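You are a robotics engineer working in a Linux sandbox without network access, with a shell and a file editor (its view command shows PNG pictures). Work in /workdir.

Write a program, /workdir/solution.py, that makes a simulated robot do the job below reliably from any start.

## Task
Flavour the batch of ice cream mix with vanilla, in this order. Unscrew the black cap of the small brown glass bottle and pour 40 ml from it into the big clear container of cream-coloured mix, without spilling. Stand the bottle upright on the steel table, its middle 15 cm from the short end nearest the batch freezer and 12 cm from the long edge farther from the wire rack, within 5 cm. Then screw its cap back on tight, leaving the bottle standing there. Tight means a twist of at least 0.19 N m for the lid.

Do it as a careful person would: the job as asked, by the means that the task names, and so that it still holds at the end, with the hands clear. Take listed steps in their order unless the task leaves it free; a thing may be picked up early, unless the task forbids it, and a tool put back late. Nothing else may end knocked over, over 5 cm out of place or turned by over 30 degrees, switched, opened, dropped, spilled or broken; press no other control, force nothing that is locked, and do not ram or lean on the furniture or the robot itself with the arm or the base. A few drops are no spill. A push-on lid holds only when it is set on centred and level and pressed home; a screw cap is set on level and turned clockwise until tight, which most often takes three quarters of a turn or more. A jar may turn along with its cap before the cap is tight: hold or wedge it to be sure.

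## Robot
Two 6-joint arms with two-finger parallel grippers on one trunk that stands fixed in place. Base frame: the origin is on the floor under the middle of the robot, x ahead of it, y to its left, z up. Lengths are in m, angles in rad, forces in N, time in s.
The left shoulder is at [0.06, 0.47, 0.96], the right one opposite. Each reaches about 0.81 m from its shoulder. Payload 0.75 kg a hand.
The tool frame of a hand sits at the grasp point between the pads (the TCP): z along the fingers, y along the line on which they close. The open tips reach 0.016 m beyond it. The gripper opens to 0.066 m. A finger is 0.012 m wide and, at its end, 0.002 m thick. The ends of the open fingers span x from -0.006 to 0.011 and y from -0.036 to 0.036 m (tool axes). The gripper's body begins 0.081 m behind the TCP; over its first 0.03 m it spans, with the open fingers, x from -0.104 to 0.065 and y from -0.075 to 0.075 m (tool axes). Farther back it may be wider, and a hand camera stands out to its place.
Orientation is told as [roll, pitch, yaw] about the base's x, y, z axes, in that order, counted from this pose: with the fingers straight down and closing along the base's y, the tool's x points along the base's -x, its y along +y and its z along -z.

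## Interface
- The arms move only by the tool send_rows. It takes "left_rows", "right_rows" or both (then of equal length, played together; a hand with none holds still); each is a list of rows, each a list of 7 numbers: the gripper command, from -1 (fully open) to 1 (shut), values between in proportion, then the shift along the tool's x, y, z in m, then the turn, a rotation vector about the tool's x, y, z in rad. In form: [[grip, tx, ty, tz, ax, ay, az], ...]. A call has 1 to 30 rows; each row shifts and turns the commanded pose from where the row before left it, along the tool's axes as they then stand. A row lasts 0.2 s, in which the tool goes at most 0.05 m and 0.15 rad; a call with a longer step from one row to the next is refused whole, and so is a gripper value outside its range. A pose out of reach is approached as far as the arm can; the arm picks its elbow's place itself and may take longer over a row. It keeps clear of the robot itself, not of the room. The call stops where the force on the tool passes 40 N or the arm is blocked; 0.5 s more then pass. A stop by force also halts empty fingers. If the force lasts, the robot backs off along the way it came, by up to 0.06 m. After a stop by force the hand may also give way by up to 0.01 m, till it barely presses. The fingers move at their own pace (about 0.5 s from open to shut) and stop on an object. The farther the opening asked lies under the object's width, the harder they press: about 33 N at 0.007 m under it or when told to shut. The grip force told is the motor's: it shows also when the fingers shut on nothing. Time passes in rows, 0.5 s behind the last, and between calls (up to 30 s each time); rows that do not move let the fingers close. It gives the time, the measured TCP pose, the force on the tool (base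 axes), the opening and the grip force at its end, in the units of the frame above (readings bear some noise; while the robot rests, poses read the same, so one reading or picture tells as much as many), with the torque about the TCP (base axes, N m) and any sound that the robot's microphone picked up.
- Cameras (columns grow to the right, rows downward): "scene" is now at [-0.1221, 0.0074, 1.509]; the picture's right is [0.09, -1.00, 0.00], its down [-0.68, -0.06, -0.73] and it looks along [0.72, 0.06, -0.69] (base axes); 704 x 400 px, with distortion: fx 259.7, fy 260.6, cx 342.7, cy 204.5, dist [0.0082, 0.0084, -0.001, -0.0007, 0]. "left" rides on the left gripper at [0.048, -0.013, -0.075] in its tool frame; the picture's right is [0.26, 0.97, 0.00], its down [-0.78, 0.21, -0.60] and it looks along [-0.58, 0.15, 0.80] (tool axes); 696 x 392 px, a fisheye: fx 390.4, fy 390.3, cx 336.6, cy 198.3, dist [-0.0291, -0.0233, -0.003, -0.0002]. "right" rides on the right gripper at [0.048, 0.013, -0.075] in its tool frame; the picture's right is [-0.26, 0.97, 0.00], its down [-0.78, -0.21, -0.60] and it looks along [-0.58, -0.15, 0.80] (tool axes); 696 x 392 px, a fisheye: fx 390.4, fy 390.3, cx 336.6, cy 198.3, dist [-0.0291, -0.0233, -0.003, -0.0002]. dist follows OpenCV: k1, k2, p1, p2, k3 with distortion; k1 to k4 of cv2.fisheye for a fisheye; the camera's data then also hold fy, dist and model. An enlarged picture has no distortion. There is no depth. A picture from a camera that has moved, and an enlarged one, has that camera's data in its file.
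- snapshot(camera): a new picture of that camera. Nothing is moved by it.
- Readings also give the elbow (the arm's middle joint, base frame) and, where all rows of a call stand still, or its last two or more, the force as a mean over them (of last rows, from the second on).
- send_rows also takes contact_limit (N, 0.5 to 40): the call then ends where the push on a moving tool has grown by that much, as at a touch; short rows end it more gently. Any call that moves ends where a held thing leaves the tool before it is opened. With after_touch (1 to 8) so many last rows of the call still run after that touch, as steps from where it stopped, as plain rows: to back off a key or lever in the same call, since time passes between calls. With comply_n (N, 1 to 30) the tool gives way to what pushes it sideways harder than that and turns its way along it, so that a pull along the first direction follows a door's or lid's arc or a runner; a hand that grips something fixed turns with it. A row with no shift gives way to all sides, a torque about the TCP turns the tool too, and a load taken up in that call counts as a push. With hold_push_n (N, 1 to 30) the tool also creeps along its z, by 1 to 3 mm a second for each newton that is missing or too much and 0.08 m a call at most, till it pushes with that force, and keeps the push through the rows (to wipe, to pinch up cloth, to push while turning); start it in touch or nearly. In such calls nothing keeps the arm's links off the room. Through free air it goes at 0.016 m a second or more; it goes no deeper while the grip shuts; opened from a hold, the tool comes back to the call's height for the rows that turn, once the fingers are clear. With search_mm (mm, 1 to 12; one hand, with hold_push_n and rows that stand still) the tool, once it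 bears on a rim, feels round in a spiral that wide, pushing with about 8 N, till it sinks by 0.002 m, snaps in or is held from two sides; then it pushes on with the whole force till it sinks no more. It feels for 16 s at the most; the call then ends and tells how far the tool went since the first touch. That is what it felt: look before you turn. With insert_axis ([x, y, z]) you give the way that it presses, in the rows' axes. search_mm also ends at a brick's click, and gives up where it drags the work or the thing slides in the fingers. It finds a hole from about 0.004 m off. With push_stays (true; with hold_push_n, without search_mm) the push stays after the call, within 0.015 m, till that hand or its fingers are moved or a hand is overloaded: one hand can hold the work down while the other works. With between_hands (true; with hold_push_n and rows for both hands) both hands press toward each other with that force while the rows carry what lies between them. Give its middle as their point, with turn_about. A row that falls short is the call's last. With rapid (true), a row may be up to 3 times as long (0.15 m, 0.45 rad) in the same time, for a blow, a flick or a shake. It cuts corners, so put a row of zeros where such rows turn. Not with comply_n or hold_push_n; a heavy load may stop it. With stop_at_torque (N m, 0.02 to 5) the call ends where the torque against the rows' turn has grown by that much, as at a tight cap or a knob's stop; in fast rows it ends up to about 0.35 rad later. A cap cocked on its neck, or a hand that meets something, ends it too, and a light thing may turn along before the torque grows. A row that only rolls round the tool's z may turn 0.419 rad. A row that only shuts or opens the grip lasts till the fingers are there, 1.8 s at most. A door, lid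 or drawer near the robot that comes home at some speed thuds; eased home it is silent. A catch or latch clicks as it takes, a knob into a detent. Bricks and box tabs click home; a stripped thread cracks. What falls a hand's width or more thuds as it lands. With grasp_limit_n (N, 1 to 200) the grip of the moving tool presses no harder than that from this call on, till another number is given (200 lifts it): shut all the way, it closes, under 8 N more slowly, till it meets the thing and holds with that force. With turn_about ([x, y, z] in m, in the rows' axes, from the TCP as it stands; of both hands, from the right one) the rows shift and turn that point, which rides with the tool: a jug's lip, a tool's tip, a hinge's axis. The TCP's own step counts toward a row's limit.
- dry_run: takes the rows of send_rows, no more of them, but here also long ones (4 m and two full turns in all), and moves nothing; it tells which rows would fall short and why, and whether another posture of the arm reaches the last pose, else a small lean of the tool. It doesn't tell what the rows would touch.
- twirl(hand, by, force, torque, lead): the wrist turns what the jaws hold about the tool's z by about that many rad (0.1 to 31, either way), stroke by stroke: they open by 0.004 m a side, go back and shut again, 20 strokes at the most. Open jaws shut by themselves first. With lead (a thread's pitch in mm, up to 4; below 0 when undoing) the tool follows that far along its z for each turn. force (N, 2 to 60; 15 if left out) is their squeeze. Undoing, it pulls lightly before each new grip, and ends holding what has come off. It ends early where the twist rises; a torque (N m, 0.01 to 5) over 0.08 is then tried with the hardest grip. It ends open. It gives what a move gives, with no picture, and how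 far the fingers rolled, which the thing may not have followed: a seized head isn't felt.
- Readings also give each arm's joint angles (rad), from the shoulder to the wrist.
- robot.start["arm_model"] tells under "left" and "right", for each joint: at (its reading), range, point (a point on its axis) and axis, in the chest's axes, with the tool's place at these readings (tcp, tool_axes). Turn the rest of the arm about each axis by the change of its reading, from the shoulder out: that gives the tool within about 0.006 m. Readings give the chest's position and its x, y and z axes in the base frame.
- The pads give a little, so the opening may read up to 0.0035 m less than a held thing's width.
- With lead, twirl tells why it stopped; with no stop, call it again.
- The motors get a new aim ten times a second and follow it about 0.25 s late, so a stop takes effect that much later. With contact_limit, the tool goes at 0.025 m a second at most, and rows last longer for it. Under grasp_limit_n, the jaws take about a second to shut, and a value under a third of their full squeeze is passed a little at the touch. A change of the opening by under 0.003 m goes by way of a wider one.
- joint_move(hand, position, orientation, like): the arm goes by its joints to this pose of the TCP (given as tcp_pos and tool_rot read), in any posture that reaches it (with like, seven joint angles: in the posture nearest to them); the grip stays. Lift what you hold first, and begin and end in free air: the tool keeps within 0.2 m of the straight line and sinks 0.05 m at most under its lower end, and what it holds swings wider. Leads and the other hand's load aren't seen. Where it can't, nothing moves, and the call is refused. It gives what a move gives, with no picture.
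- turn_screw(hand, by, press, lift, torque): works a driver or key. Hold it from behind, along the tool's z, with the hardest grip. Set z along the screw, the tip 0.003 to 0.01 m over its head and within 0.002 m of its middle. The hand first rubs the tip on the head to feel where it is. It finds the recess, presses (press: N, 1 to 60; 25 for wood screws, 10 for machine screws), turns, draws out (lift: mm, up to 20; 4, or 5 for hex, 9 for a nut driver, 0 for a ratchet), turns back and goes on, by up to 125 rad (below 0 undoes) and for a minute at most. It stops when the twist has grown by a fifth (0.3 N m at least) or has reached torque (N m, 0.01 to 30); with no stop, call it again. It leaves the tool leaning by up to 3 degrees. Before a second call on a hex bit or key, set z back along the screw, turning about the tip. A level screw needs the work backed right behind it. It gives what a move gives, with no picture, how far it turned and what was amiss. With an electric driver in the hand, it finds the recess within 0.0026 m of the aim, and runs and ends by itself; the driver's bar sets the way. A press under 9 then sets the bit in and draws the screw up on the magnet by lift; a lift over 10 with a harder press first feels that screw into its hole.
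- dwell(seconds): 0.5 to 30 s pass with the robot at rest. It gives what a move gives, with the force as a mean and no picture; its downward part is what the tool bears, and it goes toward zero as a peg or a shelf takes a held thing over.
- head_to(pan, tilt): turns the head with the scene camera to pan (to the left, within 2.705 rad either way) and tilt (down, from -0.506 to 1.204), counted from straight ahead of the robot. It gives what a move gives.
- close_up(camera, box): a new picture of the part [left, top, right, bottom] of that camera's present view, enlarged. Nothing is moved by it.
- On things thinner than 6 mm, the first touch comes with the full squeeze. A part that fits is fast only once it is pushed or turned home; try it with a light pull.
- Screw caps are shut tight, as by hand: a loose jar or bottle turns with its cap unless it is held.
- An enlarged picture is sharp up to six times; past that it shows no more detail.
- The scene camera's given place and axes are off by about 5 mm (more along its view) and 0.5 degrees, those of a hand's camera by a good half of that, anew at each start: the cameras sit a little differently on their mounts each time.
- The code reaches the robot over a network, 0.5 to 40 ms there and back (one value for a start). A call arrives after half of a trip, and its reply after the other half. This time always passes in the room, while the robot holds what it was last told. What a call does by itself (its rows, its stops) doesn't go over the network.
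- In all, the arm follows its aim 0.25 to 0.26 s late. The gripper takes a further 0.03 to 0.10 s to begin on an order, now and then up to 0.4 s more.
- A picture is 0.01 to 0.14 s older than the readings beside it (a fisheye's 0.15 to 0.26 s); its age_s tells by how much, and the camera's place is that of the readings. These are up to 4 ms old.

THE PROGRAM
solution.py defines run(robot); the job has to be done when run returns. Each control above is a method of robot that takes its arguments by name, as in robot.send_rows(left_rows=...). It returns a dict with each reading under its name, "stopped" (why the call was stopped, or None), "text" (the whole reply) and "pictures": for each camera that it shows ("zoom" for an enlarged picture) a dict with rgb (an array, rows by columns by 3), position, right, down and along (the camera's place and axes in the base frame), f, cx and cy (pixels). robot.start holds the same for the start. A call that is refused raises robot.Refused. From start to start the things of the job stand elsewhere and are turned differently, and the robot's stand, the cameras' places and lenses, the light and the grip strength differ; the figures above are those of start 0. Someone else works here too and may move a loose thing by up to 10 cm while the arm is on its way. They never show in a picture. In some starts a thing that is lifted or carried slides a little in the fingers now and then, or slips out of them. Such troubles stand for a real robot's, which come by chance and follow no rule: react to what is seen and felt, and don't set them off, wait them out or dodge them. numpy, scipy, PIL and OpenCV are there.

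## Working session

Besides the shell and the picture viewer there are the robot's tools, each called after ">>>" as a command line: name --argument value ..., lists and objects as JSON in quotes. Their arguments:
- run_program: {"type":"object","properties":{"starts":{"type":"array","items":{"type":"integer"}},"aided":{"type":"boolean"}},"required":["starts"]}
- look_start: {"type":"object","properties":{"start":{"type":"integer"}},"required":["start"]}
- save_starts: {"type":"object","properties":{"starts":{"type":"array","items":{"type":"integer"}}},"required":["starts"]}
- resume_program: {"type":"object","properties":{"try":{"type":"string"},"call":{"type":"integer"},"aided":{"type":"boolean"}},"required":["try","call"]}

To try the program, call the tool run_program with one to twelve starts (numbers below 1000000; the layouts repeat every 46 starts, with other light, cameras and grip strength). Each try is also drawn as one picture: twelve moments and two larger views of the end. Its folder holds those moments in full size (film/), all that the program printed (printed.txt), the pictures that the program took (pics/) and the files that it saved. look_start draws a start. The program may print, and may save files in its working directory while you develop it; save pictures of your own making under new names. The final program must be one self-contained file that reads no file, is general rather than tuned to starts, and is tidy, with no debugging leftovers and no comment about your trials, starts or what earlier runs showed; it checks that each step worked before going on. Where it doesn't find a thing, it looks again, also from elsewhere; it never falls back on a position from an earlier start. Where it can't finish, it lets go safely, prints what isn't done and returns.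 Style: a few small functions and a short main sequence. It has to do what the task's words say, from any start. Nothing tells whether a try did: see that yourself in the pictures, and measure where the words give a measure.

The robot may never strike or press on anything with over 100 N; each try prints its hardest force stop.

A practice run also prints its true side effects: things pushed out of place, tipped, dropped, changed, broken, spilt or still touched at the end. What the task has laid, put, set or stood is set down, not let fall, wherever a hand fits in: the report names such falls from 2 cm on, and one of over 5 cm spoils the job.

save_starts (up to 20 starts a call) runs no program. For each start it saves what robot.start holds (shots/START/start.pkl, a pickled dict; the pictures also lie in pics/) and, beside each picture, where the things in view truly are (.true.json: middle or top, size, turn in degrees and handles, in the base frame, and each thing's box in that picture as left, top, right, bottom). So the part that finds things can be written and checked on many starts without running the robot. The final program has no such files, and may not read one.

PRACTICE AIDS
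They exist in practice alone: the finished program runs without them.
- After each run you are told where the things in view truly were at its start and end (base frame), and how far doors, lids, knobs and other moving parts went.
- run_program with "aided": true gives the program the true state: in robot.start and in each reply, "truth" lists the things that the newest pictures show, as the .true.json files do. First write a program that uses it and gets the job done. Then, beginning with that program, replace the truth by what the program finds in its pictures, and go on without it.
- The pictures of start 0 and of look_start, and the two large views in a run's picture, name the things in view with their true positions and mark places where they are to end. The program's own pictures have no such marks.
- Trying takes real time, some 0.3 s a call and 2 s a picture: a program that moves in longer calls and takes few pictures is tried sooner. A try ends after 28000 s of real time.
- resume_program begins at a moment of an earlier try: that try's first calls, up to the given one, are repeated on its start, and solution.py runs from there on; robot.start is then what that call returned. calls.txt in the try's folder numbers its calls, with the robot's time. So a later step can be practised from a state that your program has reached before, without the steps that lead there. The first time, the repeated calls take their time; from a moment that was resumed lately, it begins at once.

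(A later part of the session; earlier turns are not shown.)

```bash
cd /workdir; cat src/d_fit.py src/d2_bottle.py src/e_arm.py
```

```text
# ---------------------------------------------------------------- fitting a shape in a picture

def outline(pic, shape, foot, axis, spacing=3):
    """Points in view on a round shape's outline, their pixels and their normals there."""
    axes = frame(axis)
    eye = (pic["position"] - foot) @ axes
    points, normals = silhouette(shape, eye, inner=shape[0][1] > 0)
    if shape[-1][1] == LIP and eye[2] > LIP + .03:
        ring = heading(bearing(eye) + np.arange(-1.4, 1.4, max(shape)[0] / 60 / MOUTH))
        points, normals = np.r_[points, ring * MOUTH + UP * LIP], np.r_[normals, ring]
    points = foot + points @ axes.T
    uv = project(pic, points)
    normals = project(pic, points + normals @ axes.T * 1e-4) - uv
    shown = in_view(pic, uv)
    if "held_cap" in pic:
        rays, cap = points - pic["position"], pic["held_cap"] - pic["position"]
        shown &= np.linalg.norm(np.cross(rays, cap), axis=1) > .0168 * np.linalg.norm(rays, axis=1)
    keep = np.flatnonzero(shown)
    keep = keep[np.unique(np.floor(uv[keep] / spacing), axis=0, return_index=True)[1]]
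    return points[keep], uv[keep], normals[keep] / np.linalg.norm(normals[keep], axis=1)[:, None]


def match_outline(pic, shape, foot, axis, reach, lean):
    """The place within reach of foot where the picture's edges suit the shape best.

    Tells the foot, the axis and by how many pixels they may still be off.
    """
    half = (shape[0][1] + shape[-1][1]) / 2
    sight = foot + axis * half - pic["position"]
    view, pixel = frame(sight), np.linalg.norm(sight) / pic["f"]
    step = max(2.5 * pixel, reach.max() / 18)
    grey = tones(pic, step / pixel * .5).mean(2)
    slope = np.dstack(np.gradient(grey)[::-1])
    slope /= np.linalg.norm(slope, axis=2, keepdims=True) + .03
    s = step * np.arange(-(reach.max() // step), reach.max() // step + 1)
    shifts = np.stack(np.meshgrid(s, s), -1).reshape(-1, 2) @ view[:, :2].T
    play = 1 / np.linalg.norm(view[:, 2] / reach)
    shifts -= np.outer(shifts @ (view[:, 2] / reach ** 2) * play ** 2, view[:, 2])
    shifts = shifts[(np.abs(shifts) <= reach).all(1)]
    best = (-9, foot, axis)
    for depth in np.linspace(-1, 1, 5) * min(play, .02):
        for angle in (-lean, 0, lean) if lean > .02 else (0,):
            leant = turned(view[:, 2] * angle) @ axis
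            base = foot + view[:, 2] * depth + (axis - leant) * half
            points, _, normals = outline(pic, shape, base, leant, 6)
            if len(points) < 10:
                continue
            uv = project(pic, points + shifts[:, None])
            found = sample(slope, uv)
            across = (found * normals).sum(-1)
            askew = np.abs(found[..., 0] * normals[:, 1] - found[..., 1] * normals[:, 0])
            suits = np.clip(np.maximum(across, -.5 * across) - askew, 0, 1)
            score = np.where(in_view(pic, uv), suits, .15).mean(1)
            if score.max() > best[0]:
                best = score.max(), base + shifts[score.argmax()], leant
    return *best[1:], 1.5 * step / pixel + 2


def edge_profiles(image, uv, normals, offsets):
    """For each outline point, how clear an edge lies at each offset along its normal."""
    line = uv[:, None] + normals[:, None] * offsets[:, None]
    across, along = normals[:, None], (normals[:, ::-1] * [-1, 1])[:, None]
    outer, inner = [sum(sample(image, line + side * across + k * along) for k in (-1.5, 0, 1.5))
                    for side in (1, -1)]
    step = (outer - inner) / (outer + inner + 132).mean((1, 2), keepdims=True) * 1.15
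    strength = np.linalg.norm(step, axis=2) * np.where(step.sum(2) > 0, 1, .5)
    peaks = (strength >= np.roll(strength, 1, 1)) & (strength >= np.roll(strength, -1, 1))
    peaks[:, [0, -1]] = False
    return peaks * strength ** 2 / (strength ** 2 + .06 ** 2)


def fit(pic, shape, foot, axis, reach, lean=.06):
    """A round shape's foot and axis near the given ones, and the share of its outline seen.

    reach tells how far the shape may lie off, for all or for each of x, y and z; lean is the
    same for its axis. The search tries many small moves at once, in ever finer rounds.
    """
    image = cv2.GaussianBlur(pic["rgb"].astype(np.float32), (0, 0), .9)
    half, reach = (shape[0][1] + shape[-1][1]) / 2, np.ones(3) * reach
    prior, stiffness = (foot + axis * half, axis), 3 / np.r_[reach, lean, lean] ** 2
    foot, axis, spread = match_outline(pic, shape, foot, axis, reach, lean)
    trials = np.r_[np.zeros((1, 5)), np.random.default_rng(0).normal(size=(2500, 5))]
    for spread in np.geomspace(spread, .35, 8):
        points, uv, normals = outline(pic, shape, foot, axis, 4)
        if len(points) < 10:
            return foot, axis, 0.0
        offsets = np.linspace(-1, 1, 61) * max(3 * spread, 3)
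        edges = edge_profiles(image, uv, normals, offsets)
        blur = np.exp(-.5 * ((offsets - offsets[:, None]) / max(spread / 3, .5)) ** 2)
        suits = (edges[:, None] * blur).max(2)
        pivots, middle = frame(axis)[:, :2], foot + axis * half
        moves = [*np.eye(3), *(np.cross(p, points - middle) for p in pivots.T)]
        jacobian = np.stack([((project(pic, points + m * 1e-5) - uv) * normals).sum(1) * 1e5
                             for m in moves], 1)
        tightness = jacobian.T @ jacobian * 3 / len(points) / spread ** 2 + np.diag(stiffness)
        changes = trials @ np.linalg.inv(np.linalg.cholesky(tightness))
        index = np.clip(np.round(changes @ jacobian.T / offsets[31]) + 30, 0, 60).astype(int)
        home = np.r_[prior[0] - middle, np.cross(axis, prior[1]) @ pivots]
        score = suits[np.arange(len(points)), index].mean(1) - .015 * (changes - home) ** 2 @ stiffness
        change = changes[np.argsort(score)[-6:]].mean(0)
        axis = turned(pivots @ change[3:]) @ axis
        foot = middle + change[:3] - axis * half
    return foot, axis, float(np.mean(edges[:, 18:43].max(1) > .3))


def fit_from_above(pic, shape, foot, axis, reach):
    """As fit, for a bottle: its axis runs from the shoulder to the neck, each found by itself."""
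    low = fit(pic, SHOULDER, foot, axis, reach, .005)[0] + axis * .084
    high = fit(pic, NECK[:1] + shape[12:], low - axis * .084, axis, (.008, .008, .001), .005)[0]
    axis = unit(high + axis * .126 - low)
    return fit(pic, SHOULDER[:2] + shape[4:], low - axis * .084, axis, .003, .02)


def enlarge(robot, camera, pic, shape, foot, axis, margin):
    """A new picture of the shape and its surroundings, enlarged where that gains anything."""
    points = outline(pic, shape, foot, axis)[0]
    if len(points) > 10:
        uv, pad = project(pic, points), margin * pic["f"] / np.linalg.norm(foot - pic["position"])
        low = np.maximum(uv.min(0) - pad, 0)
        high = np.minimum(uv.max(0) + pad, np.array(pic["rgb"].shape[1::-1]) - 1)
        if (high - low).max() < 260:
            box = [float(v) for v in (*low, *high)]
            return robot.close_up(camera=camera, box=box)["pictures"]["zoom"]
    return robot.snapshot(camera=camera)["pictures"][camera]


def mounted(pic, sign, error):
    """A hand camera's picture placed in the tool frame, given its mount's error."""
    along = unit([-.5767, -.1526 * sign, .8026])
    axes = turned(error[3:]) @ frame(along, np.array([-.2558 * sign, .9667, 0]))
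    return dict(pic, position=np.array([.0483, .0126 * sign, -.0746]) + error[:3],
                right=axes[:, 0], down=axes[:, 1], along=axes[:, 2])


def mount_error(pic, sign):
    """How a hand camera sits on its mount, told by the edges of the open fingers."""
    corners = np.array([[.0199, .0544, -.036], [.0085, .0333, .0175],
                        [-.0016, .033, .0167], [-.0178, .0372, -.0315]])
    spans = np.linspace(.35, .9, 14), np.linspace(.12, .9, 8), np.linspace(.1, .9, 14)
    edges = [(a + (b - a) * t, b - a) for a, b, s in zip(corners, corners[1:], spans) for t in s]
    points, tangents = np.array(edges).transpose(1, 0, 2)
    points, tangents = np.r_[points, points * [1, -1, 1]], np.r_[tangents, tangents * [-1, 1, -1]]
    error = np.zeros(6)
    nominal = mounted(pic, sign, error)
    along = project(nominal, points + tangents * 1e-3) - project(nominal, points)
    normals = along[:, ::-1] * [-1, 1] / np.linalg.norm(along, axis=1)[:, None]
    s = np.arange(-.009, .0091, .0007)
    shifts = np.stack(np.meshgrid(s, s, s), -1).reshape(-1, 3)
    uv, grey = project(nominal, points - shifts[:, None]), tones(pic).mean(2)
    contrast = sample(grey, uv + normals * 3) - sample(grey, uv - normals * 3)
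    error[:3] = shifts[np.clip(contrast, -.5, .5).mean(1).argmax()]
    grey = cv2.GaussianBlur(pic["rgb"].mean(2).astype(np.float32), (0, 0), .8)
    for width in (4, 3, 2):
        offsets = np.arange(-width, width + .01, .2)
        line = project(mounted(pic, sign, error), points)[:, None] + normals[:, None] * offsets[:, None]
        contrast = sample(grey, line + normals[:, None]) - sample(grey, line - normals[:, None])
        found, clear = line[np.arange(len(line)), contrast.argmax(1)], contrast.max(1) > 8

        def misses(x):
            miss = ((project(mounted(pic, sign, x), points) - found) * normals).sum(1)
            return np.r_[miss * clear, x / np.repeat([.006, .004], 3)]

        error = least_squares(misses, error, loss="soft_l1", f_scale=.5, x_scale=1e-3).x
    return error


# ---------------------------------------------------------------- the bottle's label and contents

def label_bearing(pic, foot):
    """The direction in which the label faces; where none of it shows, that is away from the eye."""
    grey, near = tones(pic).mean(2), bearing(pic["position"] - foot)
    around = near + np.linspace(-1.15, 1.15, 41)
    wall = foot + .0295 * heading(around)[:, None] + UP * np.linspace(.035, .068, 15)[:, None]
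    glass = foot + .0295 * heading(around)[:, None] + UP * np.linspace(.008, .014, 3)[:, None]
    bright = np.percentile(sample(grey, project(pic, wall)), 70, axis=1)
    bright -= np.percentile(sample(grey, project(pic, glass)), 30)
    middles = near + np.linspace(-np.pi, np.pi, 72, endpoint=False)
    covered = np.abs(wrap(middles[:, None] - around)) < LABEL_WIDTH / 2
    score = covered @ np.clip(bright - .55, -.25, .25)
    return bearing(heading(middles[score > score.max() - .3]).sum(0))


def liquid_surface(pic, foot, axis, lowest, highest):
    """The liquid's level in the bottle, the true upward direction, and how clear the line is.

    Above the level the glass glows red; below it, it is all but black.
    """
    axes = frame(axis, pic["position"] - foot)
    around, heights = np.linspace(-.75, .75, 61), np.arange(lowest - .0006, highest + .0006, .0002)
    slopes = np.linspace(-.06, .06, 25)
    red, green = np.moveaxis(tones(pic, 1.2), 2, 0)[:2]
    scores = []
    for slope in slopes:
        z = heights[:, None] + slope * BORE * np.sin(around)
        wall = (np.interp(z, *np.array(GLASS).T[::-1]) - WALL)[..., None] * heading(around)
        uv = project(pic, foot + (wall + UP * z[..., None]) @ axes.T)
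        steps = [(np.roll(v, -3, 0) - np.roll(v, 3, 0))[3:-3]
                 for v in (sample(red, uv), sample(red - green, uv))]
        step = np.maximum(np.minimum(steps[0], 1.5 * steps[1]), 0)
        scores.append((step / (step + .15)).mean(1))
    i, j = np.unravel_index(np.argmax(scores), np.shape(scores))
    return heights[j + 3], unit(axis - slopes[i] * axes[:, 1]), scores[i][j]


def read_level(pic, foot, axis, lowest, highest):
    level, up, clear = liquid_surface(pic, foot, axis, lowest, highest)
    if clear < .2:
        raise Trouble("the liquid's level is not to be seen")
    return level, up


def wears_cap(pic, foot):
    cap = fit(pic, CAP, foot + UP * .1245, UP, (.001, .001, .002), .005)[2]
    return cap > fit(pic, NECK, foot, UP, .001, .005)[2] - .2


def contents(level):
    heights = np.arange(.003, level, .00002)
    return (np.pi * (np.interp(heights, *np.array(GLASS).T[::-1]) - WALL) ** 2).sum() * 20


def brim_tilt(volume):
    """The tilt at which the bottle holds just that much."""
    return 1.2985 + .00219 * (199.5 - volume)


# ---------------------------------------------------------------- the arms

UPPER_ARM, FOREARM, HAND, ELBOW_OFFSET = .3059, .300, .1997, .1974
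FINGERS_DOWN = np.diag([-1.0, 1, -1])
STICTION = np.array([.0015, .014, 0, .006, .006, .006, .010])      # each joint's lag, either way
STIFFNESS = 400                                                    # of shoulder and elbow, in N m
OPEN, AJAR, SHUT = -1.0, -0.3, 1.0


def difference(start, end):
    return np.r_[end[0] - start[0], Rotation.from_matrix(end[1] @ start[1].T).as_rotvec()]


class Arm:
    """One arm with its camera. A pose is (position, axes) of the tool."""

    def __init__(self, robot, side, readings):
        self.robot, self.side, self.readings = robot, side, readings
        self.sign = 1 if side == "right" else -1
        self.shoulder = np.array([.06, -.47 * self.sign, .96])
        self.grip, self.slack, self.ordered = OPEN, np.zeros(7), np.zeros(3)
        self.load, self.up, self.width, self.push = None, UP, 0.0, 0.0
        self.lens = robot.start["pictures"][side]
        self.mount = mount_error(self.lens, self.sign)

    def read(self, name):
        return np.array(self.readings[f"{self.side}_{name}"])

    def pose(self):
        return self.read("tcp_pos"), Rotation.from_euler("xyz", self.read("tool_rot")).as_matrix() @ FINGERS_DOWN

    def outward(self, point):
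        return bearing(point - self.shoulder)

    def forward(self, q):
        base = turned(UP * self.sign * q[0])
        forearm = base @ turned([0, q[1] + q[3], 0])
        axes = forearm @ Rotation.from_euler("ZYZ", q[4:] * [self.sign, 1, self.sign]).as_matrix()
        upper = base @ turned([0, q[1] + ELBOW_OFFSET, 0])
        return self.shoulder + UPPER_ARM * upper[:, 2] + FOREARM * forearm[:, 2] + HAND * axes[:, 2], axes

    def inverse(self, pose):
        """Joint angles for a pose, with the forearm twisted least."""
        wrist = pose[0] - HAND * pose[1][:, 2] - self.shoulder
        span, slope = np.linalg.norm(wrist), np.arctan2(np.hypot(*wrist[:2]), wrist[2])
        upper, lower = [np.arccos(np.clip((a * a + span * span - b * b) / (2 * a * span), -1, 1))
                        for a, b in ((UPPER_ARM, FOREARM), (FOREARM, UPPER_ARM))]
        hand = (turned(UP * bearing(wrist)) @ turned([0, slope + lower, 0])).T @ pose[1]
        twist = np.arctan(hand[1, 2] / hand[0, 2]) if abs(hand[2, 2]) < 1 - 1e-6 else 0.0
        hand = turned(-UP * twist) @ hand
        bend, roll = np.arctan2(hand[0, 2], hand[2, 2]), np.arctan2(hand[1, 0], hand[1, 1])
        return [self.sign * bearing(wrist), slope - upper - ELBOW_OFFSET, 0.0,
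                upper + lower + ELBOW_OFFSET, self.sign * twist, bend, self.sign * roll]

    def note(self, reply):
        """Take in a reply's readings; a change of the opening means that the load has slipped."""
        self.readings.update(reply)
        before, self.width = self.width, float(self.read("grip_width"))
        if self.load and abs(self.width - before) > .004:
            raise Trouble(f"what the {self.side} hand held has slipped")

    def wait(self, seconds=.5):
        self.note(self.robot.dwell(seconds=seconds))

    def send(self, rows, **options):
        """Play rows of shifts and turns; tells whether they were stopped."""
        for i in range(0, len(rows), 30):
            batch = [[self.grip, *map(float, row)] for row in rows[i:i + 30]]
            self.note(self.robot.send_rows(**{f"{self.side}_rows": batch}, **options))
            if self.readings["stopped"]:
                self.slack, self.push = np.zeros(7), 0.0
                return True
        return False

    def set_grip(self, grip):
        self.grip = grip
        self.send(np.zeros((2, 6)))
        return self.width

    def follow(self, poses, pace=.02):
        """Go along straight lines through the poses."""
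        (position, axes), rows = self.pose(), []
        for end in poses:
            turn = Rotation.from_matrix(axes.T @ end[1]).as_rotvec()
            count = int(max(np.linalg.norm(end[0] - position) / pace, np.linalg.norm(turn) / .12)) + 1
            for _ in range(count):
                rows.append([*((end[0] - position) @ axes / count), *(turn / count)])
                axes = axes @ turned(turn / count)
            self.ordered, position = self.ordered + end[0] - position, end[0]
        return self.send(rows + [np.zeros(6)])

    def jacobian(self):
        q = self.read("joint angles")
        return np.array([difference(self.forward(q), self.forward(q + 1e-5 * e)) * 1e5
                         for e in np.eye(7)]).T

    def rest(self):
        """Take the joints' lag off the command, lest the arm creep on, and bear down a little."""
        (position, axes), lag = self.pose(), self.jacobian() @ self.slack
        self.follow([(position - lag[:3] - UP * .002, turned(-lag[3:]) @ axes)])
        self.slack = np.zeros(7)

    def press(self, force):
        """Bear down harder by that much, or less hard, without pushing to a side."""
        jacobian, axes = self.jacobian()[:, [1, 3]], self.pose()[1]
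        give = (jacobian @ jacobian[2]).reshape(2, 3) @ axes * -force / STIFFNESS
        self.push += force
        self.send([give.ravel() / 3] * 3 + [np.zeros(6)] * 4)

    def nudge(self, pose, pace=.02):
        """One move toward the pose, longer by the lag of each joint that has to reverse."""
        q, jacobian, scale = self.read("joint angles"), self.jacobian(), np.repeat([1, .15], 3)
        scaled = jacobian * scale[:, None]
        wanted = np.linalg.solve(scaled.T @ scaled + .012 ** 2 * np.eye(7),
                                 scaled.T @ (difference(self.pose(), pose) * scale))
        moving = np.abs(wanted) > [.0008, .0012, 1, .002, .005, .004, .005]
        take_up = np.where(moving, np.sign(wanted) * STICTION - self.slack, 0)
        extra = jacobian @ take_up
        if self.follow([(pose[0] + extra[:3], turned(extra[3:]) @ pose[1])], pace):
            return True
        left_over = np.where(np.abs(wanted) < .03, wanted - (self.read("joint angles") - q), np.sign(wanted))
        self.slack = np.clip(self.slack + take_up + left_over, -STICTION, STICTION)
        return False

    def settle(self, pose, within=.0012, pace=.02):
        """Bring the tool to the pose despite sag and friction."""
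        for attempt in range(10):
            error = difference(self.pose(), pose) * (1 - attempt / 14)
            if np.linalg.norm(error[:3]) < within and np.linalg.norm(error[3:]) < 10 * within:
                return
            if self.nudge(pose, min(pace, .006) if attempt and self.stretched() else pace):
                self.check_stop()
        if np.linalg.norm(self.pose()[0] - pose[0]) > .004 + 2 * within:
            raise Trouble(f"the {self.side} arm does not get where it should")

    def swing(self, pose, like=None):
        """Go to the pose by the joints, in a posture that suits like; failing that, straight."""
        angles = Rotation.from_matrix(pose[1] @ FINGERS_DOWN).as_euler("xyz")
        before = self.read("joint angles")
        try:
            self.note(self.robot.joint_move(
                hand=self.side, position=pose[0].tolist(), orientation=angles.tolist(),
                like=[float(q) for q in self.inverse(like or pose)]))
        except self.robot.Refused:
            return self.settle(pose, .02)
        self.slack = np.sign(self.read("joint angles") - before) * STICTION
        if self.readings["stopped"]:
            self.check_stop()
            self.settle(pose, .02, .01)

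    def stretched(self):
        return self.read("joint angles")[3] < 1.3

    def check_stop(self):
        """A stop means trouble, except in a stretched arm: its friction alone reads as a push."""
        if not self.stretched():
            raise Trouble(f"the {self.side} arm was stopped: {self.readings['stopped']}")

    def shift(self, offset, within=.004, pace=.02):
        position, axes = self.pose()
        self.settle((position + offset, axes), within, pace)

    def touch_down(self, path, depth=.025):
        """Lower the tool along path(height) till it stops following; tells whether it did.

        Height 0 is where the touch is expected, and it is sought down to -depth.
        """
        base, up = path(0)[0], unit(path(.01)[0] - path(0)[0])
        heights, lags = [(self.pose()[0] - base) @ up], []
        while heights[-1] > -depth and not self.nudge(path(heights[-1] - .004), pace=.0025):
            heights.append((self.pose()[0] - base) @ up)
            lags.append(heights[-1] - self.ordered @ up)
            push = lags[-1] - min(lags)
            if heights[-2] - heights[-1] < .0015 and push > (.005 if heights[-1] < .004 else .013):
                self.send([[*(up @ self.pose()[1] * min(push, .005)), 0, 0, 0]])
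                break
        return heights[-1] > -depth

    def placed(self, pic):
        pic, (position, axes) = mounted(pic, self.sign, self.mount), self.pose()
        return dict(pic, position=position + axes @ pic["position"],
                    **{k: axes @ pic[k] for k in ("right", "down", "along")})

    def look(self, shape, foot, axis, reach, lean):
        """Find a thing near the given place in a new picture: (picture, foot, axis)."""
        self.wait()         # pictures are older than readings
        (position, axes), lens = self.pose(), self.placed(self.lens)
        pic = self.placed(enlarge(self.robot, self.side, lens, shape, foot, axis, reach + .004))
        if self.load and self.load.shape is CAP:
            pic["held_cap"] = position + axes @ (self.load.foot + self.load.axis * .0075)
        if shape in (OPEN_BOTTLE, CAPPED_BOTTLE) and axes[2, 2] < -.7:
            foot, axis, seen = fit_from_above(pic, shape, foot, axis, reach)
        else:
            foot, axis, seen = fit(pic, shape, foot, axis, reach, lean)
        if seen < .45:
            raise Trouble(f"the {self.side} camera does not see the thing where it was")
        return pic, foot, axis
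```

```bash
cd /workdir; cat src/f_pose.py; sed -n 1,260p src/g_job.py
```

```text
# ---------------------------------------------------------------- poses and approaches

Hold = namedtuple("Hold", "shape foot axis")        # a thing's place in the tool frame
PITCH, GRIP_HEIGHT = np.radians(12), .072
CAP_HOLD = Hold(CAP, UP * .019, -UP)
SIDE_AXIS = -np.array([np.cos(PITCH), 0, np.sin(PITCH)])
SIDE_FOOT = -GRIP_HEIGHT * SIDE_AXIS - [0, 0, .003]


def side_yaw(arm, point):
    """The fingers point away from the shoulder; close to it, the wrist has to stand aside."""
    return arm.outward(point) + np.clip((.47 - apart(point, arm.shoulder)) * 4.2, 0, .55)


def side_pose(arm, foot, up, gap=0.0, hold=Hold(None, SIDE_FOOT, SIDE_AXIS)):
    """The pose that holds a bottle by its body, or stands short of that by gap."""
    ahead = heading(side_yaw(arm, foot + up * GRIP_HEIGHT))
    pitch = np.arcsin(up @ ahead) - np.arcsin(hold.axis[2])
    axes = frame(ahead * np.cos(pitch) - UP * np.sin(pitch), -up)
    return foot - axes @ (hold.foot + [0, 0, gap]), axes


def standoff(arm, place):
    """How far a level hand keeps from the bottle when it comes down or goes up."""
    return np.clip(apart(place, arm.shoulder) - .33, .11, .19)


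def top_pose(arm, top, up, turn, gap=0.0):
    """The pose that holds a cap from above, the hand's motor turned that far from outward."""
    position, ahead = top + up * (.004 + gap), heading(arm.outward(top))
    axes = frame(-up, -heading(arm.outward(top) + turn))
    for _ in range(40):
        if np.linalg.norm(position - HAND * axes[:, 2] - arm.shoulder) > .598:
            axes = turned(np.cross(ahead, UP) * .01) @ axes
    return position, axes


def hand_turn(arm):
    position, axes = arm.pose()
    return wrap(bearing(-axes[:, 0]) - arm.outward(position))


def free_turns(arm, place, container):
    """The widest range in which the hand turns over a place with its motor clear of the container."""
    turns = np.linspace(-2.8, 2.8, 57)
    room = apart(place + .107 * heading(arm.outward(place) + turns), container) - .165
    runs = np.split(turns, np.flatnonzero(room < min(0, np.median(room))))
    return max(runs, key=len)[[1, -1]]


def unskewed(arm, pose):
    """A level pose turned to point away from the shoulder: only so may a load be swung."""
    return pose[0], turned(UP * wrap(arm.outward(pose[0]) - bearing(pose[1][:, 2]))) @ pose[1]


def fold(arm, yaw):
    """Draw the hand in, level and high above everything on the table, and point it toward yaw."""
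    pitch = -np.arcsin(arm.load.axis[2]) if arm.load else PITCH
    if arm.load:
        position, axes = unskewed(arm, arm.pose())
        arm.settle((position + UP * max(0, TABLE_Z + .16 - position[2]), axes), .01, .012)
    for ahead in heading(np.array([arm.read("joint angles")[0] * arm.sign, yaw])):
        axes = frame(ahead * np.cos(pitch) - UP * np.sin(pitch), -UP)
        pose = arm.shoulder + ahead * .36 + UP * .38, axes
        if np.linalg.norm(difference(arm.pose(), pose)) > .08:
            arm.swing(pose)


def above(arm, place, turn):
    """The pose over a place in which the hand's body clears the container's rim."""
    return top_pose(arm, place * [1, 1, 0] + UP * (TABLE_Z + .22), UP, turn)


def hover(arm, place, turn):
    """Bring the hand, fingers down, to well above a place."""
    if arm.load:
        arm.settle(above(arm, arm.pose()[0], hand_turn(arm)), .015)
        twist(arm, hand_turn(arm) - turn, pace=.35)
        arm.settle(above(arm, place, turn), .015)
    else:
        fold(arm, arm.outward(place))
        near = arm.shoulder + .3 * heading(arm.outward(place)) + UP * .2
        arm.swing(top_pose(arm, near, UP, turn))
        arm.swing(above(arm, place, turn))


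def withdraw(arm):
    """Take the hand out of the way, first straight off what it was at."""
    position, axes = arm.pose()
    if position[2] < 1.2 and axes[2, 2] < -.7:
        if position[2] < TABLE_Z + .2:
            arm.settle(above(arm, position, hand_turn(arm)), .02)
        near = arm.shoulder + .3 * heading(arm.outward(position)) + UP * .24
        arm.swing(top_pose(arm, near, UP, hand_turn(arm)))
    elif position[2] < 1.2:
        arm.settle((position - axes[:, 2] * .04, axes), .02, .006)
        arm.settle((position - axes[:, 2] * standoff(arm, position), axes), .025, .015)
    fold(arm, .3 * arm.sign)


def close_in(arm, shape, foot, up, pose_at, gaps, lean=.06):
    """Go through the gaps toward a thing, looking at each; tells what the last look showed."""
    for gap, reach in zip(gaps, (.03, .008, .005)):
        arm.settle(pose_at(foot, up, gap), .004)
        pic, foot, up = arm.look(shape, foot, up, reach, lean)
    return pic, foot, up


def grip(arm, width):
    if abs(arm.set_grip(SHUT) - width) > .003:
        raise Trouble(f"the {arm.side} hand has not got hold")


def look_at_load(arm, reach):
    """Measure anew how the load sits in the fingers; returns the picture, if it shows the load."""
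    shape, foot, axis = arm.load
    arm.wait()
    lens = mounted(arm.lens, arm.sign, arm.mount)
    pic = enlarge(arm.robot, arm.side, lens, shape, foot, axis, reach)
    pic = mounted(pic, arm.sign, arm.mount)
    fits = [fit(pic, shape, foot, axis, (reach, .001, reach), .04)]
    if shape is not CAP and fits[0][2] < .6:
        for axis in turned(np.outer([-.2, 0, .2], [0, 1, 0])) @ SIDE_AXIS:
            fits += [fit(pic, shape, -(GRIP_HEIGHT + slide) * axis - UP * .003, axis, .012, .2)
                     for slide in (.002, .02, .04)]
    foot, axis, seen = max(fits, key=lambda found: found[2])
    if seen > .45:
        arm.load = Hold(shape, foot, axis)
        return pic


def has_slid(arm):
    """Whether the bottle has slid so far that the camera sees its level against the label."""
    _, foot, axis = arm.load
    eye = mounted(arm.lens, arm.sign, arm.mount)["position"]
    return (eye - foot) @ axis > .052 or -foot @ axis > .08 or abs(axis[1]) > .08


def twist(arm, angle, lead=0.0, pace=.25, **options):
    """Roll the hand clockwise, following a thread of that lead; tells whether it was stopped."""
    count = int(abs(angle) / pace) + 1
    return arm.send([np.array([0, 0, lead / (2 * np.pi), 0, 0, 1]) * angle / count] * count, **options)


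def regrip(arm, turn):
    position = arm.pose()[0]
    arm.set_grip(AJAR)
    twist(arm, hand_turn(arm) - turn, pace=.35)
    arm.settle((position, arm.pose()[1]), .002, .005)
    grip(arm, CAP_WIDTH)


# ---------------------------------------------------------------- the job

class Job:
    """What is known of the table, and the steps. Each step starts by looking, with both hands away."""

    def __init__(self, robot):
        self.robot, self.readings = robot, dict(robot.start)
        self.arms = [Arm(robot, side, self.readings) for side in ("right", "left")]
        self.worker = self.helper = self.table = self.container = self.bottle = None
        self.cap = self.full = self.level = self.up = None
        self.shape, self.offset = CAPPED_BOTTLE, np.zeros(3)
        self.tipped, self.poured, self.lag = False, 0.0, 0.0

    def views(self):
        """Pictures from the head, each further one with the head turned otherwise."""
        yield self.robot.snapshot(camera="scene")["pictures"]["scene"]
        for pan, tilt in ((-.45, .8), (.35, .8), (0, .75)):
            self.robot.head_to(pan=pan, tilt=tilt)
            self.readings.update(self.robot.dwell(seconds=.5))
            yield self.robot.snapshot(camera="scene")["pictures"]["scene"]

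    def spot(self, pic, shape, expected):
        """A thing's foot, looked for where expected and then all over; and an enlarged picture."""
        for guess in ([expected] if expected is not None else []) + [None]:
            if guess is None:
                score, guess = find_cap(pic, self.table, self.bottle) if shape is CAP else (
                    find_bottle(pic, self.table, shape))
                if score < .25:
                    break
            zoom = enlarge(self.robot, "scene", pic, shape, guess, UP, .025)
            foot, _, seen = fit(zoom, shape, guess, UP, (.02, .02, .0005), .005)
            if seen > (.35 if shape is CAP else .5):
                return foot, zoom
        return None, None

    def locate(self, shape, expected):
        for pic in self.views():
            foot, zoom = self.spot(pic, shape, expected)
            if foot is not None:
                return foot, zoom
        raise Trouble(f"the {'cap' if shape is CAP else 'bottle'} is not to be seen standing")

    def locate_container(self):
        for pic in self.views():
            score, place = find_container(pic, self.container)
            if score > 1.1:
                self.container = place
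                return pic
        raise Trouble("the container of mix is not to be seen")

    def survey(self):
        self.locate_container()
        for pic in self.views():
            score, self.table = find_table(pic, self.container)
            if score > .6:
                goal = self.table.point(*GOAL_ON_TABLE)
                self.worker, self.helper = sorted(self.arms, key=lambda a: apart(goal, a.shoulder))
                return
        raise Trouble("the table's corner is not to be seen")

    def places(self):
        return self.table.point(*np.meshgrid(np.arange(.04, .41, .004), np.arange(.04, .24, .004))
                                ).reshape(-1, 3)

    def awkwardness(self, places):
        """How far places lie outside the clear patch where both hands can work on the bottle."""
        along, inward = self.table.coordinates(places).T
        near, far = apart(places, self.worker.shoulder), apart(places, self.helper.shoulder)
        excess = [.06 - along, along - .3, .05 - inward, inward - .16, .37 - near,
                  2 * (near - .505), .52 - far, far - .745, .22 - apart(places, self.container)]
        if self.cap is not None:
            excess.append(.125 - apart(places, self.cap))
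        return np.maximum(excess, 0).sum(0)

    def handy_place(self, near, within):
        places = self.places()
        places = places[apart(places, near) < within]
        return places[np.argmin(self.awkwardness(places) + .1 * apart(places, near))]

    def goal(self):
        return self.handy_place(self.table.point(*GOAL_ON_TABLE), .027)

    def cap_place(self):
        """A free place for the cap, off the worker's ways to the bottle and to its goal."""
        places, arm = self.places(), self.worker
        along, inward = self.table.coordinates(places).T
        room = [apart(places, self.container) - .2, along - .03, inward - .03,
                apart(places, self.table.point(*SOAP_ON_TABLE)) - .17,
                .53 - apart(places, arm.shoulder), apart(places, arm.shoulder) - .22]
        for foot in (self.bottle, self.goal()):
            way = foot - np.arange(0, .3, .01)[:, None] * heading(side_yaw(arm, foot))
            room += [apart(places, foot) - .125, apart(places[:, None], way).min(1) - .065]
        return places[np.min(room, 0).argmax()]

    def hold_bottle(self, arm):
        """Grip the standing bottle by its body; tells what the last look at it showed."""
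        fold(arm, arm.outward(self.bottle))
        arm.swing(side_pose(arm, self.bottle + UP * .1, UP, standoff(arm, self.bottle)),
                  side_pose(arm, self.bottle, UP))
        pic, foot, up = close_in(arm, self.shape, self.bottle, UP,
                                 lambda *at: side_pose(arm, *at), (.11, .06, .025))
        short = np.clip(apart(foot, arm.shoulder) - .72, 0, .008)
        arm.settle(side_pose(arm, foot, up, short), pace=.008)
        grip(arm, BOTTLE_WIDTH)
        arm.rest()
        return pic, foot, up

    def lift_bottle(self, arm):
        pic, foot, up = self.hold_bottle(arm)
        if self.shape is OPEN_BOTTLE and not self.tipped:
            self.full = self.level = read_level(pic, foot, up, .05, .095)[0]
        back = turned(-UP * arm.outward(foot))
        self.offset, arm.up = back @ (foot - self.bottle), back @ up
        arm.load = Hold(self.shape, SIDE_FOOT, SIDE_AXIS)
        arm.shift(UP * .025, .008, .008)

    def stand_bottle(self, arm, place):
        """Take the held bottle to a place, low over the table or else round by above; set it down."""
        def pose_at(point, height):
            ahead = turned(UP * arm.outward(point))
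            return side_pose(arm, point + ahead @ self.offset + UP * height, ahead @ arm.up, 0, arm.load)

        here = arm.pose()[0]
        if here[2] > TABLE_Z + .2:
            fold(arm, arm.outward(place))
            arm.swing(unskewed(arm, pose_at(place, .07)))
        else:
            steps = int(apart(here, place) / .08) + 2
            for point in np.linspace([*here[:2], TABLE_Z], place, steps)[1:]:
                arm.settle(pose_at(point, .028), .015, .015)
        look_at_load(arm, .008)
        arm.settle(pose_at(place, .016), .004, .01)
        if not arm.touch_down(lambda height: pose_at(place, height)):
            raise Trouble("the bottle does not meet the table")
        self.bottle, arm.load = place, None
        arm.set_grip(OPEN)
        withdraw(arm)

    def carry_bottle(self, wrong, target):
        """Move the bottle to target() for as long as its place is wrong; returns a picture of it."""
        for _ in range(4):
            self.locate_container()
            self.bottle, zoom = self.locate(self.shape, self.bottle)
            if not wrong():
                return zoom
            spans = [apart(np.array([self.bottle, target()]), a.shoulder) for a in self.arms]
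            arm = self.arms[np.argmin([max(s.max() - .66, (.42 - s.min()) / 2, 0) for s in spans])]
            self.lift_bottle(arm)
            self.stand_bottle(arm, target())
        raise Trouble("the bottle does not stay where it is put")

    def roomy_turn(self, place):
        """The hand's turn over a place that keeps its motor farthest from container and bottle."""
        turns = np.linspace(*free_turns(self.worker, place, self.container), 30)
        motors = place + .1 * heading(self.worker.outward(place) + turns)
        room = [apart(motors, self.container) - .11, apart(motors, self.bottle) - .03,
                apart(motors, self.table.point(*SOAP_ON_TABLE)) - .04]
        return turns[np.min(room, 0).argmax()]

    def lay_cap(self):
        """Set the held cap down on a free place of the table."""
        arm, place = self.worker, self.cap_place()
        turn, up = self.roomy_turn(place), turned(UP * arm.outward(place)) @ self.top_up
        top = place + UP * (.015 + self.top_rise)
        hover(arm, place, turn)
        arm.settle(top_pose(arm, top, up, turn, .016), .004)
        if not arm.touch_down(lambda height: top_pose(arm, top, up, turn, height)):
            raise Trouble("the cap does not meet the table")
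        self.cap, arm.load = place, None
        arm.set_grip(OPEN)
        withdraw(arm)

    def grip_top(self, turn):
        """Grip the standing bottle's cap, or its neck, from above."""
        arm, height = self.worker, self.shape[-1][1]
        hover(arm, self.bottle, turn)
        _, foot, up = close_in(arm, self.shape, self.bottle, UP,
                               lambda f, u, gap: top_pose(arm, f + u * height, u, turn, gap), (.06, .02))
        arm.settle(top_pose(arm, foot + up * height, up, turn), pace=.008)
        grip(arm, CAP_WIDTH if self.shape is CAPPED_BOTTLE else 2 * MOUTH)
        self.top_up, self.top_rise = turned(-UP * arm.outward(foot)) @ up, foot[2] - TABLE_Z

    def label_error(self, zoom):
        """The turn that would take the label away from the worker, which has to see the liquid."""
        return wrap(side_yaw(self.worker, self.bottle) - label_bearing(zoom, self.bottle))

    def grip_and_turn(self, angle):
        first, last = free_turns(self.worker, self.bottle, self.container)
        self.grip_top(first if angle >= 0 else last)
        if abs(angle) > .4:
            twist(self.worker, -np.clip(angle - np.sign(angle) * .25, first - last, last - first))

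    def make_handy(self):
        return self.carry_bottle(
            lambda: self.awkwardness(self.bottle) > self.awkwardness(self.places()).min() + .02,
            lambda: self.handy_place(self.bottle, 1))

    def unscrew(self):
        if self.shape is CAPPED_BOTTLE:
            self.take_cap_off()
            self.lay_cap()
        self.cap = self.locate(CAP, self.cap)[0]
        if apart(self.cap, self.goal()) < .11:
            self.make_handy()
            self.take_cap()
            self.lay_cap()

    def take_cap_off(self):
        arm = self.worker
        self.grip_and_turn(self.label_error(self.make_handy()))
        self.hold_bottle(self.helper)
        first, last = free_turns(arm, self.bottle, self.container)
        for stroke in range(1, 10):
            regrip(arm, first)
            twist(arm, first - last, LEAD)
            if stroke * (last - first) > 4 and self.cap_comes_off():
                break
        else:
            raise Trouble("the cap does not come off")
        self.shape, arm.load = OPEN_BOTTLE, CAP_HOLD
        arm.settle(top_pose(arm, arm.pose()[0] + UP * .02, UP, last), .008)
        self.helper.set_grip(OPEN)
        withdraw(self.helper)

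    def cap_comes_off(self):
        before = self.worker.pose()
        gap = before[0][2] - self.helper.pose()[0][2]
        self.worker.nudge((before[0] - before[1][:, 2] * .018, before[1]), .004)
        rise = self.worker.pose()[0][2] - self.helper.pose()[0][2] - gap
        if rise > .011 and self.worker.width > CAP_WIDTH - .005:
            return True
        self.worker.set_grip(AJAR)
        self.worker.settle(before)
        return False

    def pouring_pose(self):
        """Upright over the container, so far to one side that the mouth tips to its middle."""
        arm = self.worker
        span = apart(self.container, arm.shoulder)
        yaw = arm.outward(self.container) - arm.sign * .06 / span
        foot = arm.shoulder * [1, 1, 0] + min(span - .015, .69) * heading(yaw) + UP * (TABLE_Z + .313)
        return side_pose(arm, foot, turned(UP * yaw) @ arm.up, 0, arm.load)

    def over_container(self):
        """Bring the held bottle upright over the container, and look that this is still there."""
        arm = self.worker
        for _ in range(5):
            self.locate_container()
            pose = self.pouring_pose()
            error = difference(arm.pose(), pose)
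            if np.linalg.norm(error[:3]) < .015:
                return arm.settle((arm.pose()[0], pose[1]), .002)
            if np.linalg.norm(error[:3]) > .05:
                arm.swing((pose[0] + UP * .03, pose[1]))
            arm.settle(pose, .006)
        raise Trouble("the bottle does not get over the container")

    def gauge(self):
```

```bash
cd /workdir; sed -n 261,700p src/g_job.py
```

```text
        """Read how much has been poured; tells whether the bottle's seat allows that."""
        arm = self.worker
        for _ in range(2):
            self.over_container()
            axis, pic = arm.load.axis, look_at_load(arm, .005)
            if not pic or has_slid(arm):
                return False
            if np.linalg.norm(arm.load.axis - axis) < .015:
                break
        drop = .02 if self.tipped else .002
        self.level, up = read_level(pic, *arm.load[1:], self.level - drop, self.level + .002)
        if not self.tipped:
            self.full = self.level = (self.full + self.level) / 2
            self.up = arm.pose()[1] @ unit(up + arm.load.axis)
        self.poured = contents(self.full) - contents(self.level)
        return True

    def roll_to(self, tilt, pace):
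        arm = self.worker
        rolls = np.arange(0, 1.7, .001) * -arm.sign
        rises = turned(rolls[:, None] * UP) @ arm.load.axis @ arm.pose()[1].T @ self.up
        roll = rolls[np.argmin(np.abs(rises - np.cos(tilt)))]
        if abs(roll) > .001 and twist(arm, roll, pace=pace):
            arm.check_stop()

    def tip(self, tilt):
        """Roll the bottle to a tilt, let it run and right it; tells the tilt reached."""
        arm, upright, self.tipped = self.worker, self.worker.pose(), True
        try:
            self.roll_to(tilt - .13, .15)
            seat = arm.load
            if look_at_load(arm, .005) and np.linalg.norm(arm.load.axis - seat.axis) < .015:
                arm.load = seat
            for short, pace in ((.025, .03), (.007, .015), (.003, .015)):
                self.roll_to(tilt - short, pace)
            arm.wait(2.5)
            return np.arccos(arm.pose()[1] @ arm.load.axis @ self.up)
        finally:
            arm.follow([upright])

    def dose(self):
        """Pour in ever smaller portions, for as long as the bottle sits well in the fingers."""
        arm, readable = self.worker, self.gauge()
        for _ in range(10):
            if not readable or self.poured > ENOUGH:
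                return
            if self.lag > .08:
                break
            before = self.poured
            portion = (DOSE - before) * (.55 if before < 5 else .75)
            reached = self.tip(brim_tilt(contents(self.level) - portion) + self.lag)
            axis, readable = arm.load.axis, self.gauge()
            if readable and np.linalg.norm(arm.load.axis - axis) < .015:
                surprise = reached - brim_tilt(contents(self.level)) - self.lag
                self.lag += surprise * (1 if before < 5 else .5) + .003 * (self.poured < before + 1)
        raise Trouble("the vanilla does not run as it should")

    def pour(self):
        arm = self.worker
        for _ in range(8):
            if self.poured > ENOUGH:
                return
            if arm.load:
                self.stand_bottle(arm, self.goal())
            zoom = self.carry_bottle(lambda: not .3 < apart(self.bottle, arm.shoulder) < .68, self.goal)
            if abs(self.label_error(zoom)) > 1.1:
                self.grip_and_turn(self.label_error(self.make_handy()))
                self.let_go()
            self.lift_bottle(arm)
            fold(arm, arm.outward(self.container))
            self.dose()
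        raise Trouble("the bottle keeps sliding in the fingers")

    def stand(self):
        if self.worker.load:
            self.locate_container()
            self.stand_bottle(self.worker, self.goal())
        goal = self.table.point(*GOAL_ON_TABLE)
        self.carry_bottle(lambda: apart(self.bottle, goal) > .038 or apart(self.bottle, self.goal()) > .02,
                          self.goal)

    def take_cap(self):
        arm = self.worker
        self.cap = self.locate(CAP, self.cap)[0]
        turn, up = self.roomy_turn(self.cap), turned(UP * arm.outward(self.cap)) @ self.top_up
        hover(arm, self.cap, turn)
        _, foot, _ = close_in(arm, CAP, self.cap + UP * self.top_rise, up,
                           lambda f, _, gap: top_pose(arm, f + up * .015, up, turn, gap), (.06, .02), .01)
        arm.settle(top_pose(arm, foot + up * .015, up, turn), pace=.005)
        grip(arm, CAP_WIDTH)
        self.cap, arm.load = None, CAP_HOLD

    def set_cap(self, turn):
        """Lower the held cap onto the neck, not onto its rim; tells the cap's top and axis."""
        arm = self.worker
        foot, up = self.bottle + UP * self.top_rise, turned(UP * arm.outward(self.bottle)) @ self.top_up

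        def pose_at(foot, up, gap):
            position, axes = top_pose(arm, foot + up * .141, up, turn, gap)
            return position + axes @ (CAP_HOLD.foot - arm.load.foot), axes

        arm.settle(pose_at(foot, up, .055), .01)
        look_at_load(arm, .005)
        foot = close_in(arm, SHOULDER, foot, up, pose_at, [.055], .005)[1]
        _, foot, up = close_in(arm, OPEN_BOTTLE, foot, up, pose_at, [.05])
        for _ in range(7):
            for gap in (.028, .016):
                arm.settle(pose_at(foot, up, gap), .0012, .005)
                foot = arm.look(NECK, foot, up, .003, .003)[1]
            arm.settle(pose_at(foot, up, .013), .0007, .005)
            arm.touch_down(lambda height: pose_at(foot, up, height + .006), .016)
            foot = arm.look(NECK, foot, up, .003, .003)[1]
            look_at_load(arm, .003)
            if (arm.pose()[0] - pose_at(foot, up, 0)[0]) @ up < .004:
                self.shape, arm.load = CAPPED_BOTTLE, None
                return foot + up * .141, up
        raise Trouble("the cap does not go onto the neck")

    def screw_on(self):
        """Begins by finding the cap, and by taking it off again where a try has failed."""
        arm = self.worker
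        self.unscrew()
        self.stand()
        last, first = free_turns(arm, self.bottle, self.container)
        self.take_cap()
        hover(arm, self.bottle, first)
        steadied = apart(self.bottle, self.helper.shoulder) < .775
        if steadied:
            self.hold_bottle(self.helper)
        top, up = self.set_cap(first)
        arm.set_grip(AJAR)
        arm.settle(top_pose(arm, top, up, first), .0015, .005)
        grip(arm, CAP_WIDTH)
        arm.nudge(top_pose(arm, top, up, first, -.002))
        if (self.tighten if steadied else self.tighten_alone)(first, last) < 3.6:
            raise Trouble("the cap sticks before it is home")
        self.let_go()

    def tighten(self, first, last):
        """Turn the cap stroke by stroke till it stands firm; tells how far it went."""
        arm, total, stopped = self.worker, 0.0, False
        for _ in range(14):
            start = hand_turn(arm)
            if stopped and self.withstands(20) > .3:
                return total
            stopped = not stopped and twist(arm, start - last, LEAD, .12, stop_at_torque=.25)
            total += start - hand_turn(arm)
            if hand_turn(arm) - last < .7:
                regrip(arm, first)
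        raise Trouble("the cap does not get tight")

    def tighten_alone(self, first, last):
        """As tighten, where the helper cannot reach: the bottle is wedged against the table."""
        arm, total = self.worker, 0.0
        while total < 9:
            for _ in range(3):
                arm.press(.7 * (34 - arm.read("contact_force")[2]))
            twist(arm, min(first - last - .15, max(5 - total, .8)), LEAD)
            firm = self.withstands(5) > .2
            arm.press(-arm.push)
            total += first - hand_turn(arm)
            if firm:
                return total
            regrip(arm, first)
        raise Trouble("the cap does not get tight")

    def withstands(self, steps):
        """Turn on by small steps; tells the torque that the cap bears."""
        arm, torques = self.worker, [0]
        while len(torques) <= steps and min(torques[-2:]) < .45 and not twist(arm, .03):
            torques.append(arm.read("wrist_torque")[2])
        return max(min(torques[-2:]), np.median(torques[-5:]))

    def check(self):
        goal = self.table.point(*GOAL_ON_TABLE)
        self.carry_bottle(lambda: apart(self.bottle, goal) > .044, self.goal)

    def let_go(self):
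        """Set down what is held, open both hands and take them away."""
        self.readings.update(self.robot.dwell(seconds=.5))
        for arm in sorted(self.arms, key=lambda a: (a.load is not None, a.pose()[1][2, 2])):
            arm.width = float(arm.read("grip_width"))
            if arm.load and arm.width > .012:
                look_at_load(arm, .008)
                self.lay_cap() if arm.load.shape is CAP else self.stand_bottle(arm, self.bottle)
            arm.load = None
            if arm.width > .012:
                arm.set_grip(OPEN)
            withdraw(arm)
            arm.set_grip(OPEN)

    def recover(self):
        """Let go after trouble, and look whether the cap is on the bottle."""
        self.let_go()
        if self.bottle is not None and self.cap is None:
            self.bottle, zoom = self.locate(self.shape, self.bottle)
            self.shape = CAPPED_BOTTLE if wears_cap(zoom, self.bottle) else OPEN_BOTTLE


def attempt(name, step, robot):
    """Run a step; tells whether it worked."""
    try:
        step()
        return True
    except (Trouble, robot.Refused) as trouble:
        print(f"Could not {name}: {trouble}.")
        return False


def run(robot):
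    job = Job(robot)
    steps = [("clear the view", job.let_go), ("find the things", job.survey),
             ("unscrew the cap", job.unscrew), ("pour the vanilla", job.pour),
             ("stand the bottle at its place", job.stand), ("screw the cap on", job.screw_on),
             ("see the bottle at its place", job.check)]
    for number, (name, step) in enumerate(steps):
        for _ in range(6):
            if attempt(name, step, robot):
                break
            any(attempt("let go", job.recover, robot) for _ in range(3))
        else:
            print("Not done:", ", ".join(name for name, _ in steps[number:]))
            return
    print(f"Poured {job.poured:.0f} ml; the bottle stands at its place, its cap tight.")
```

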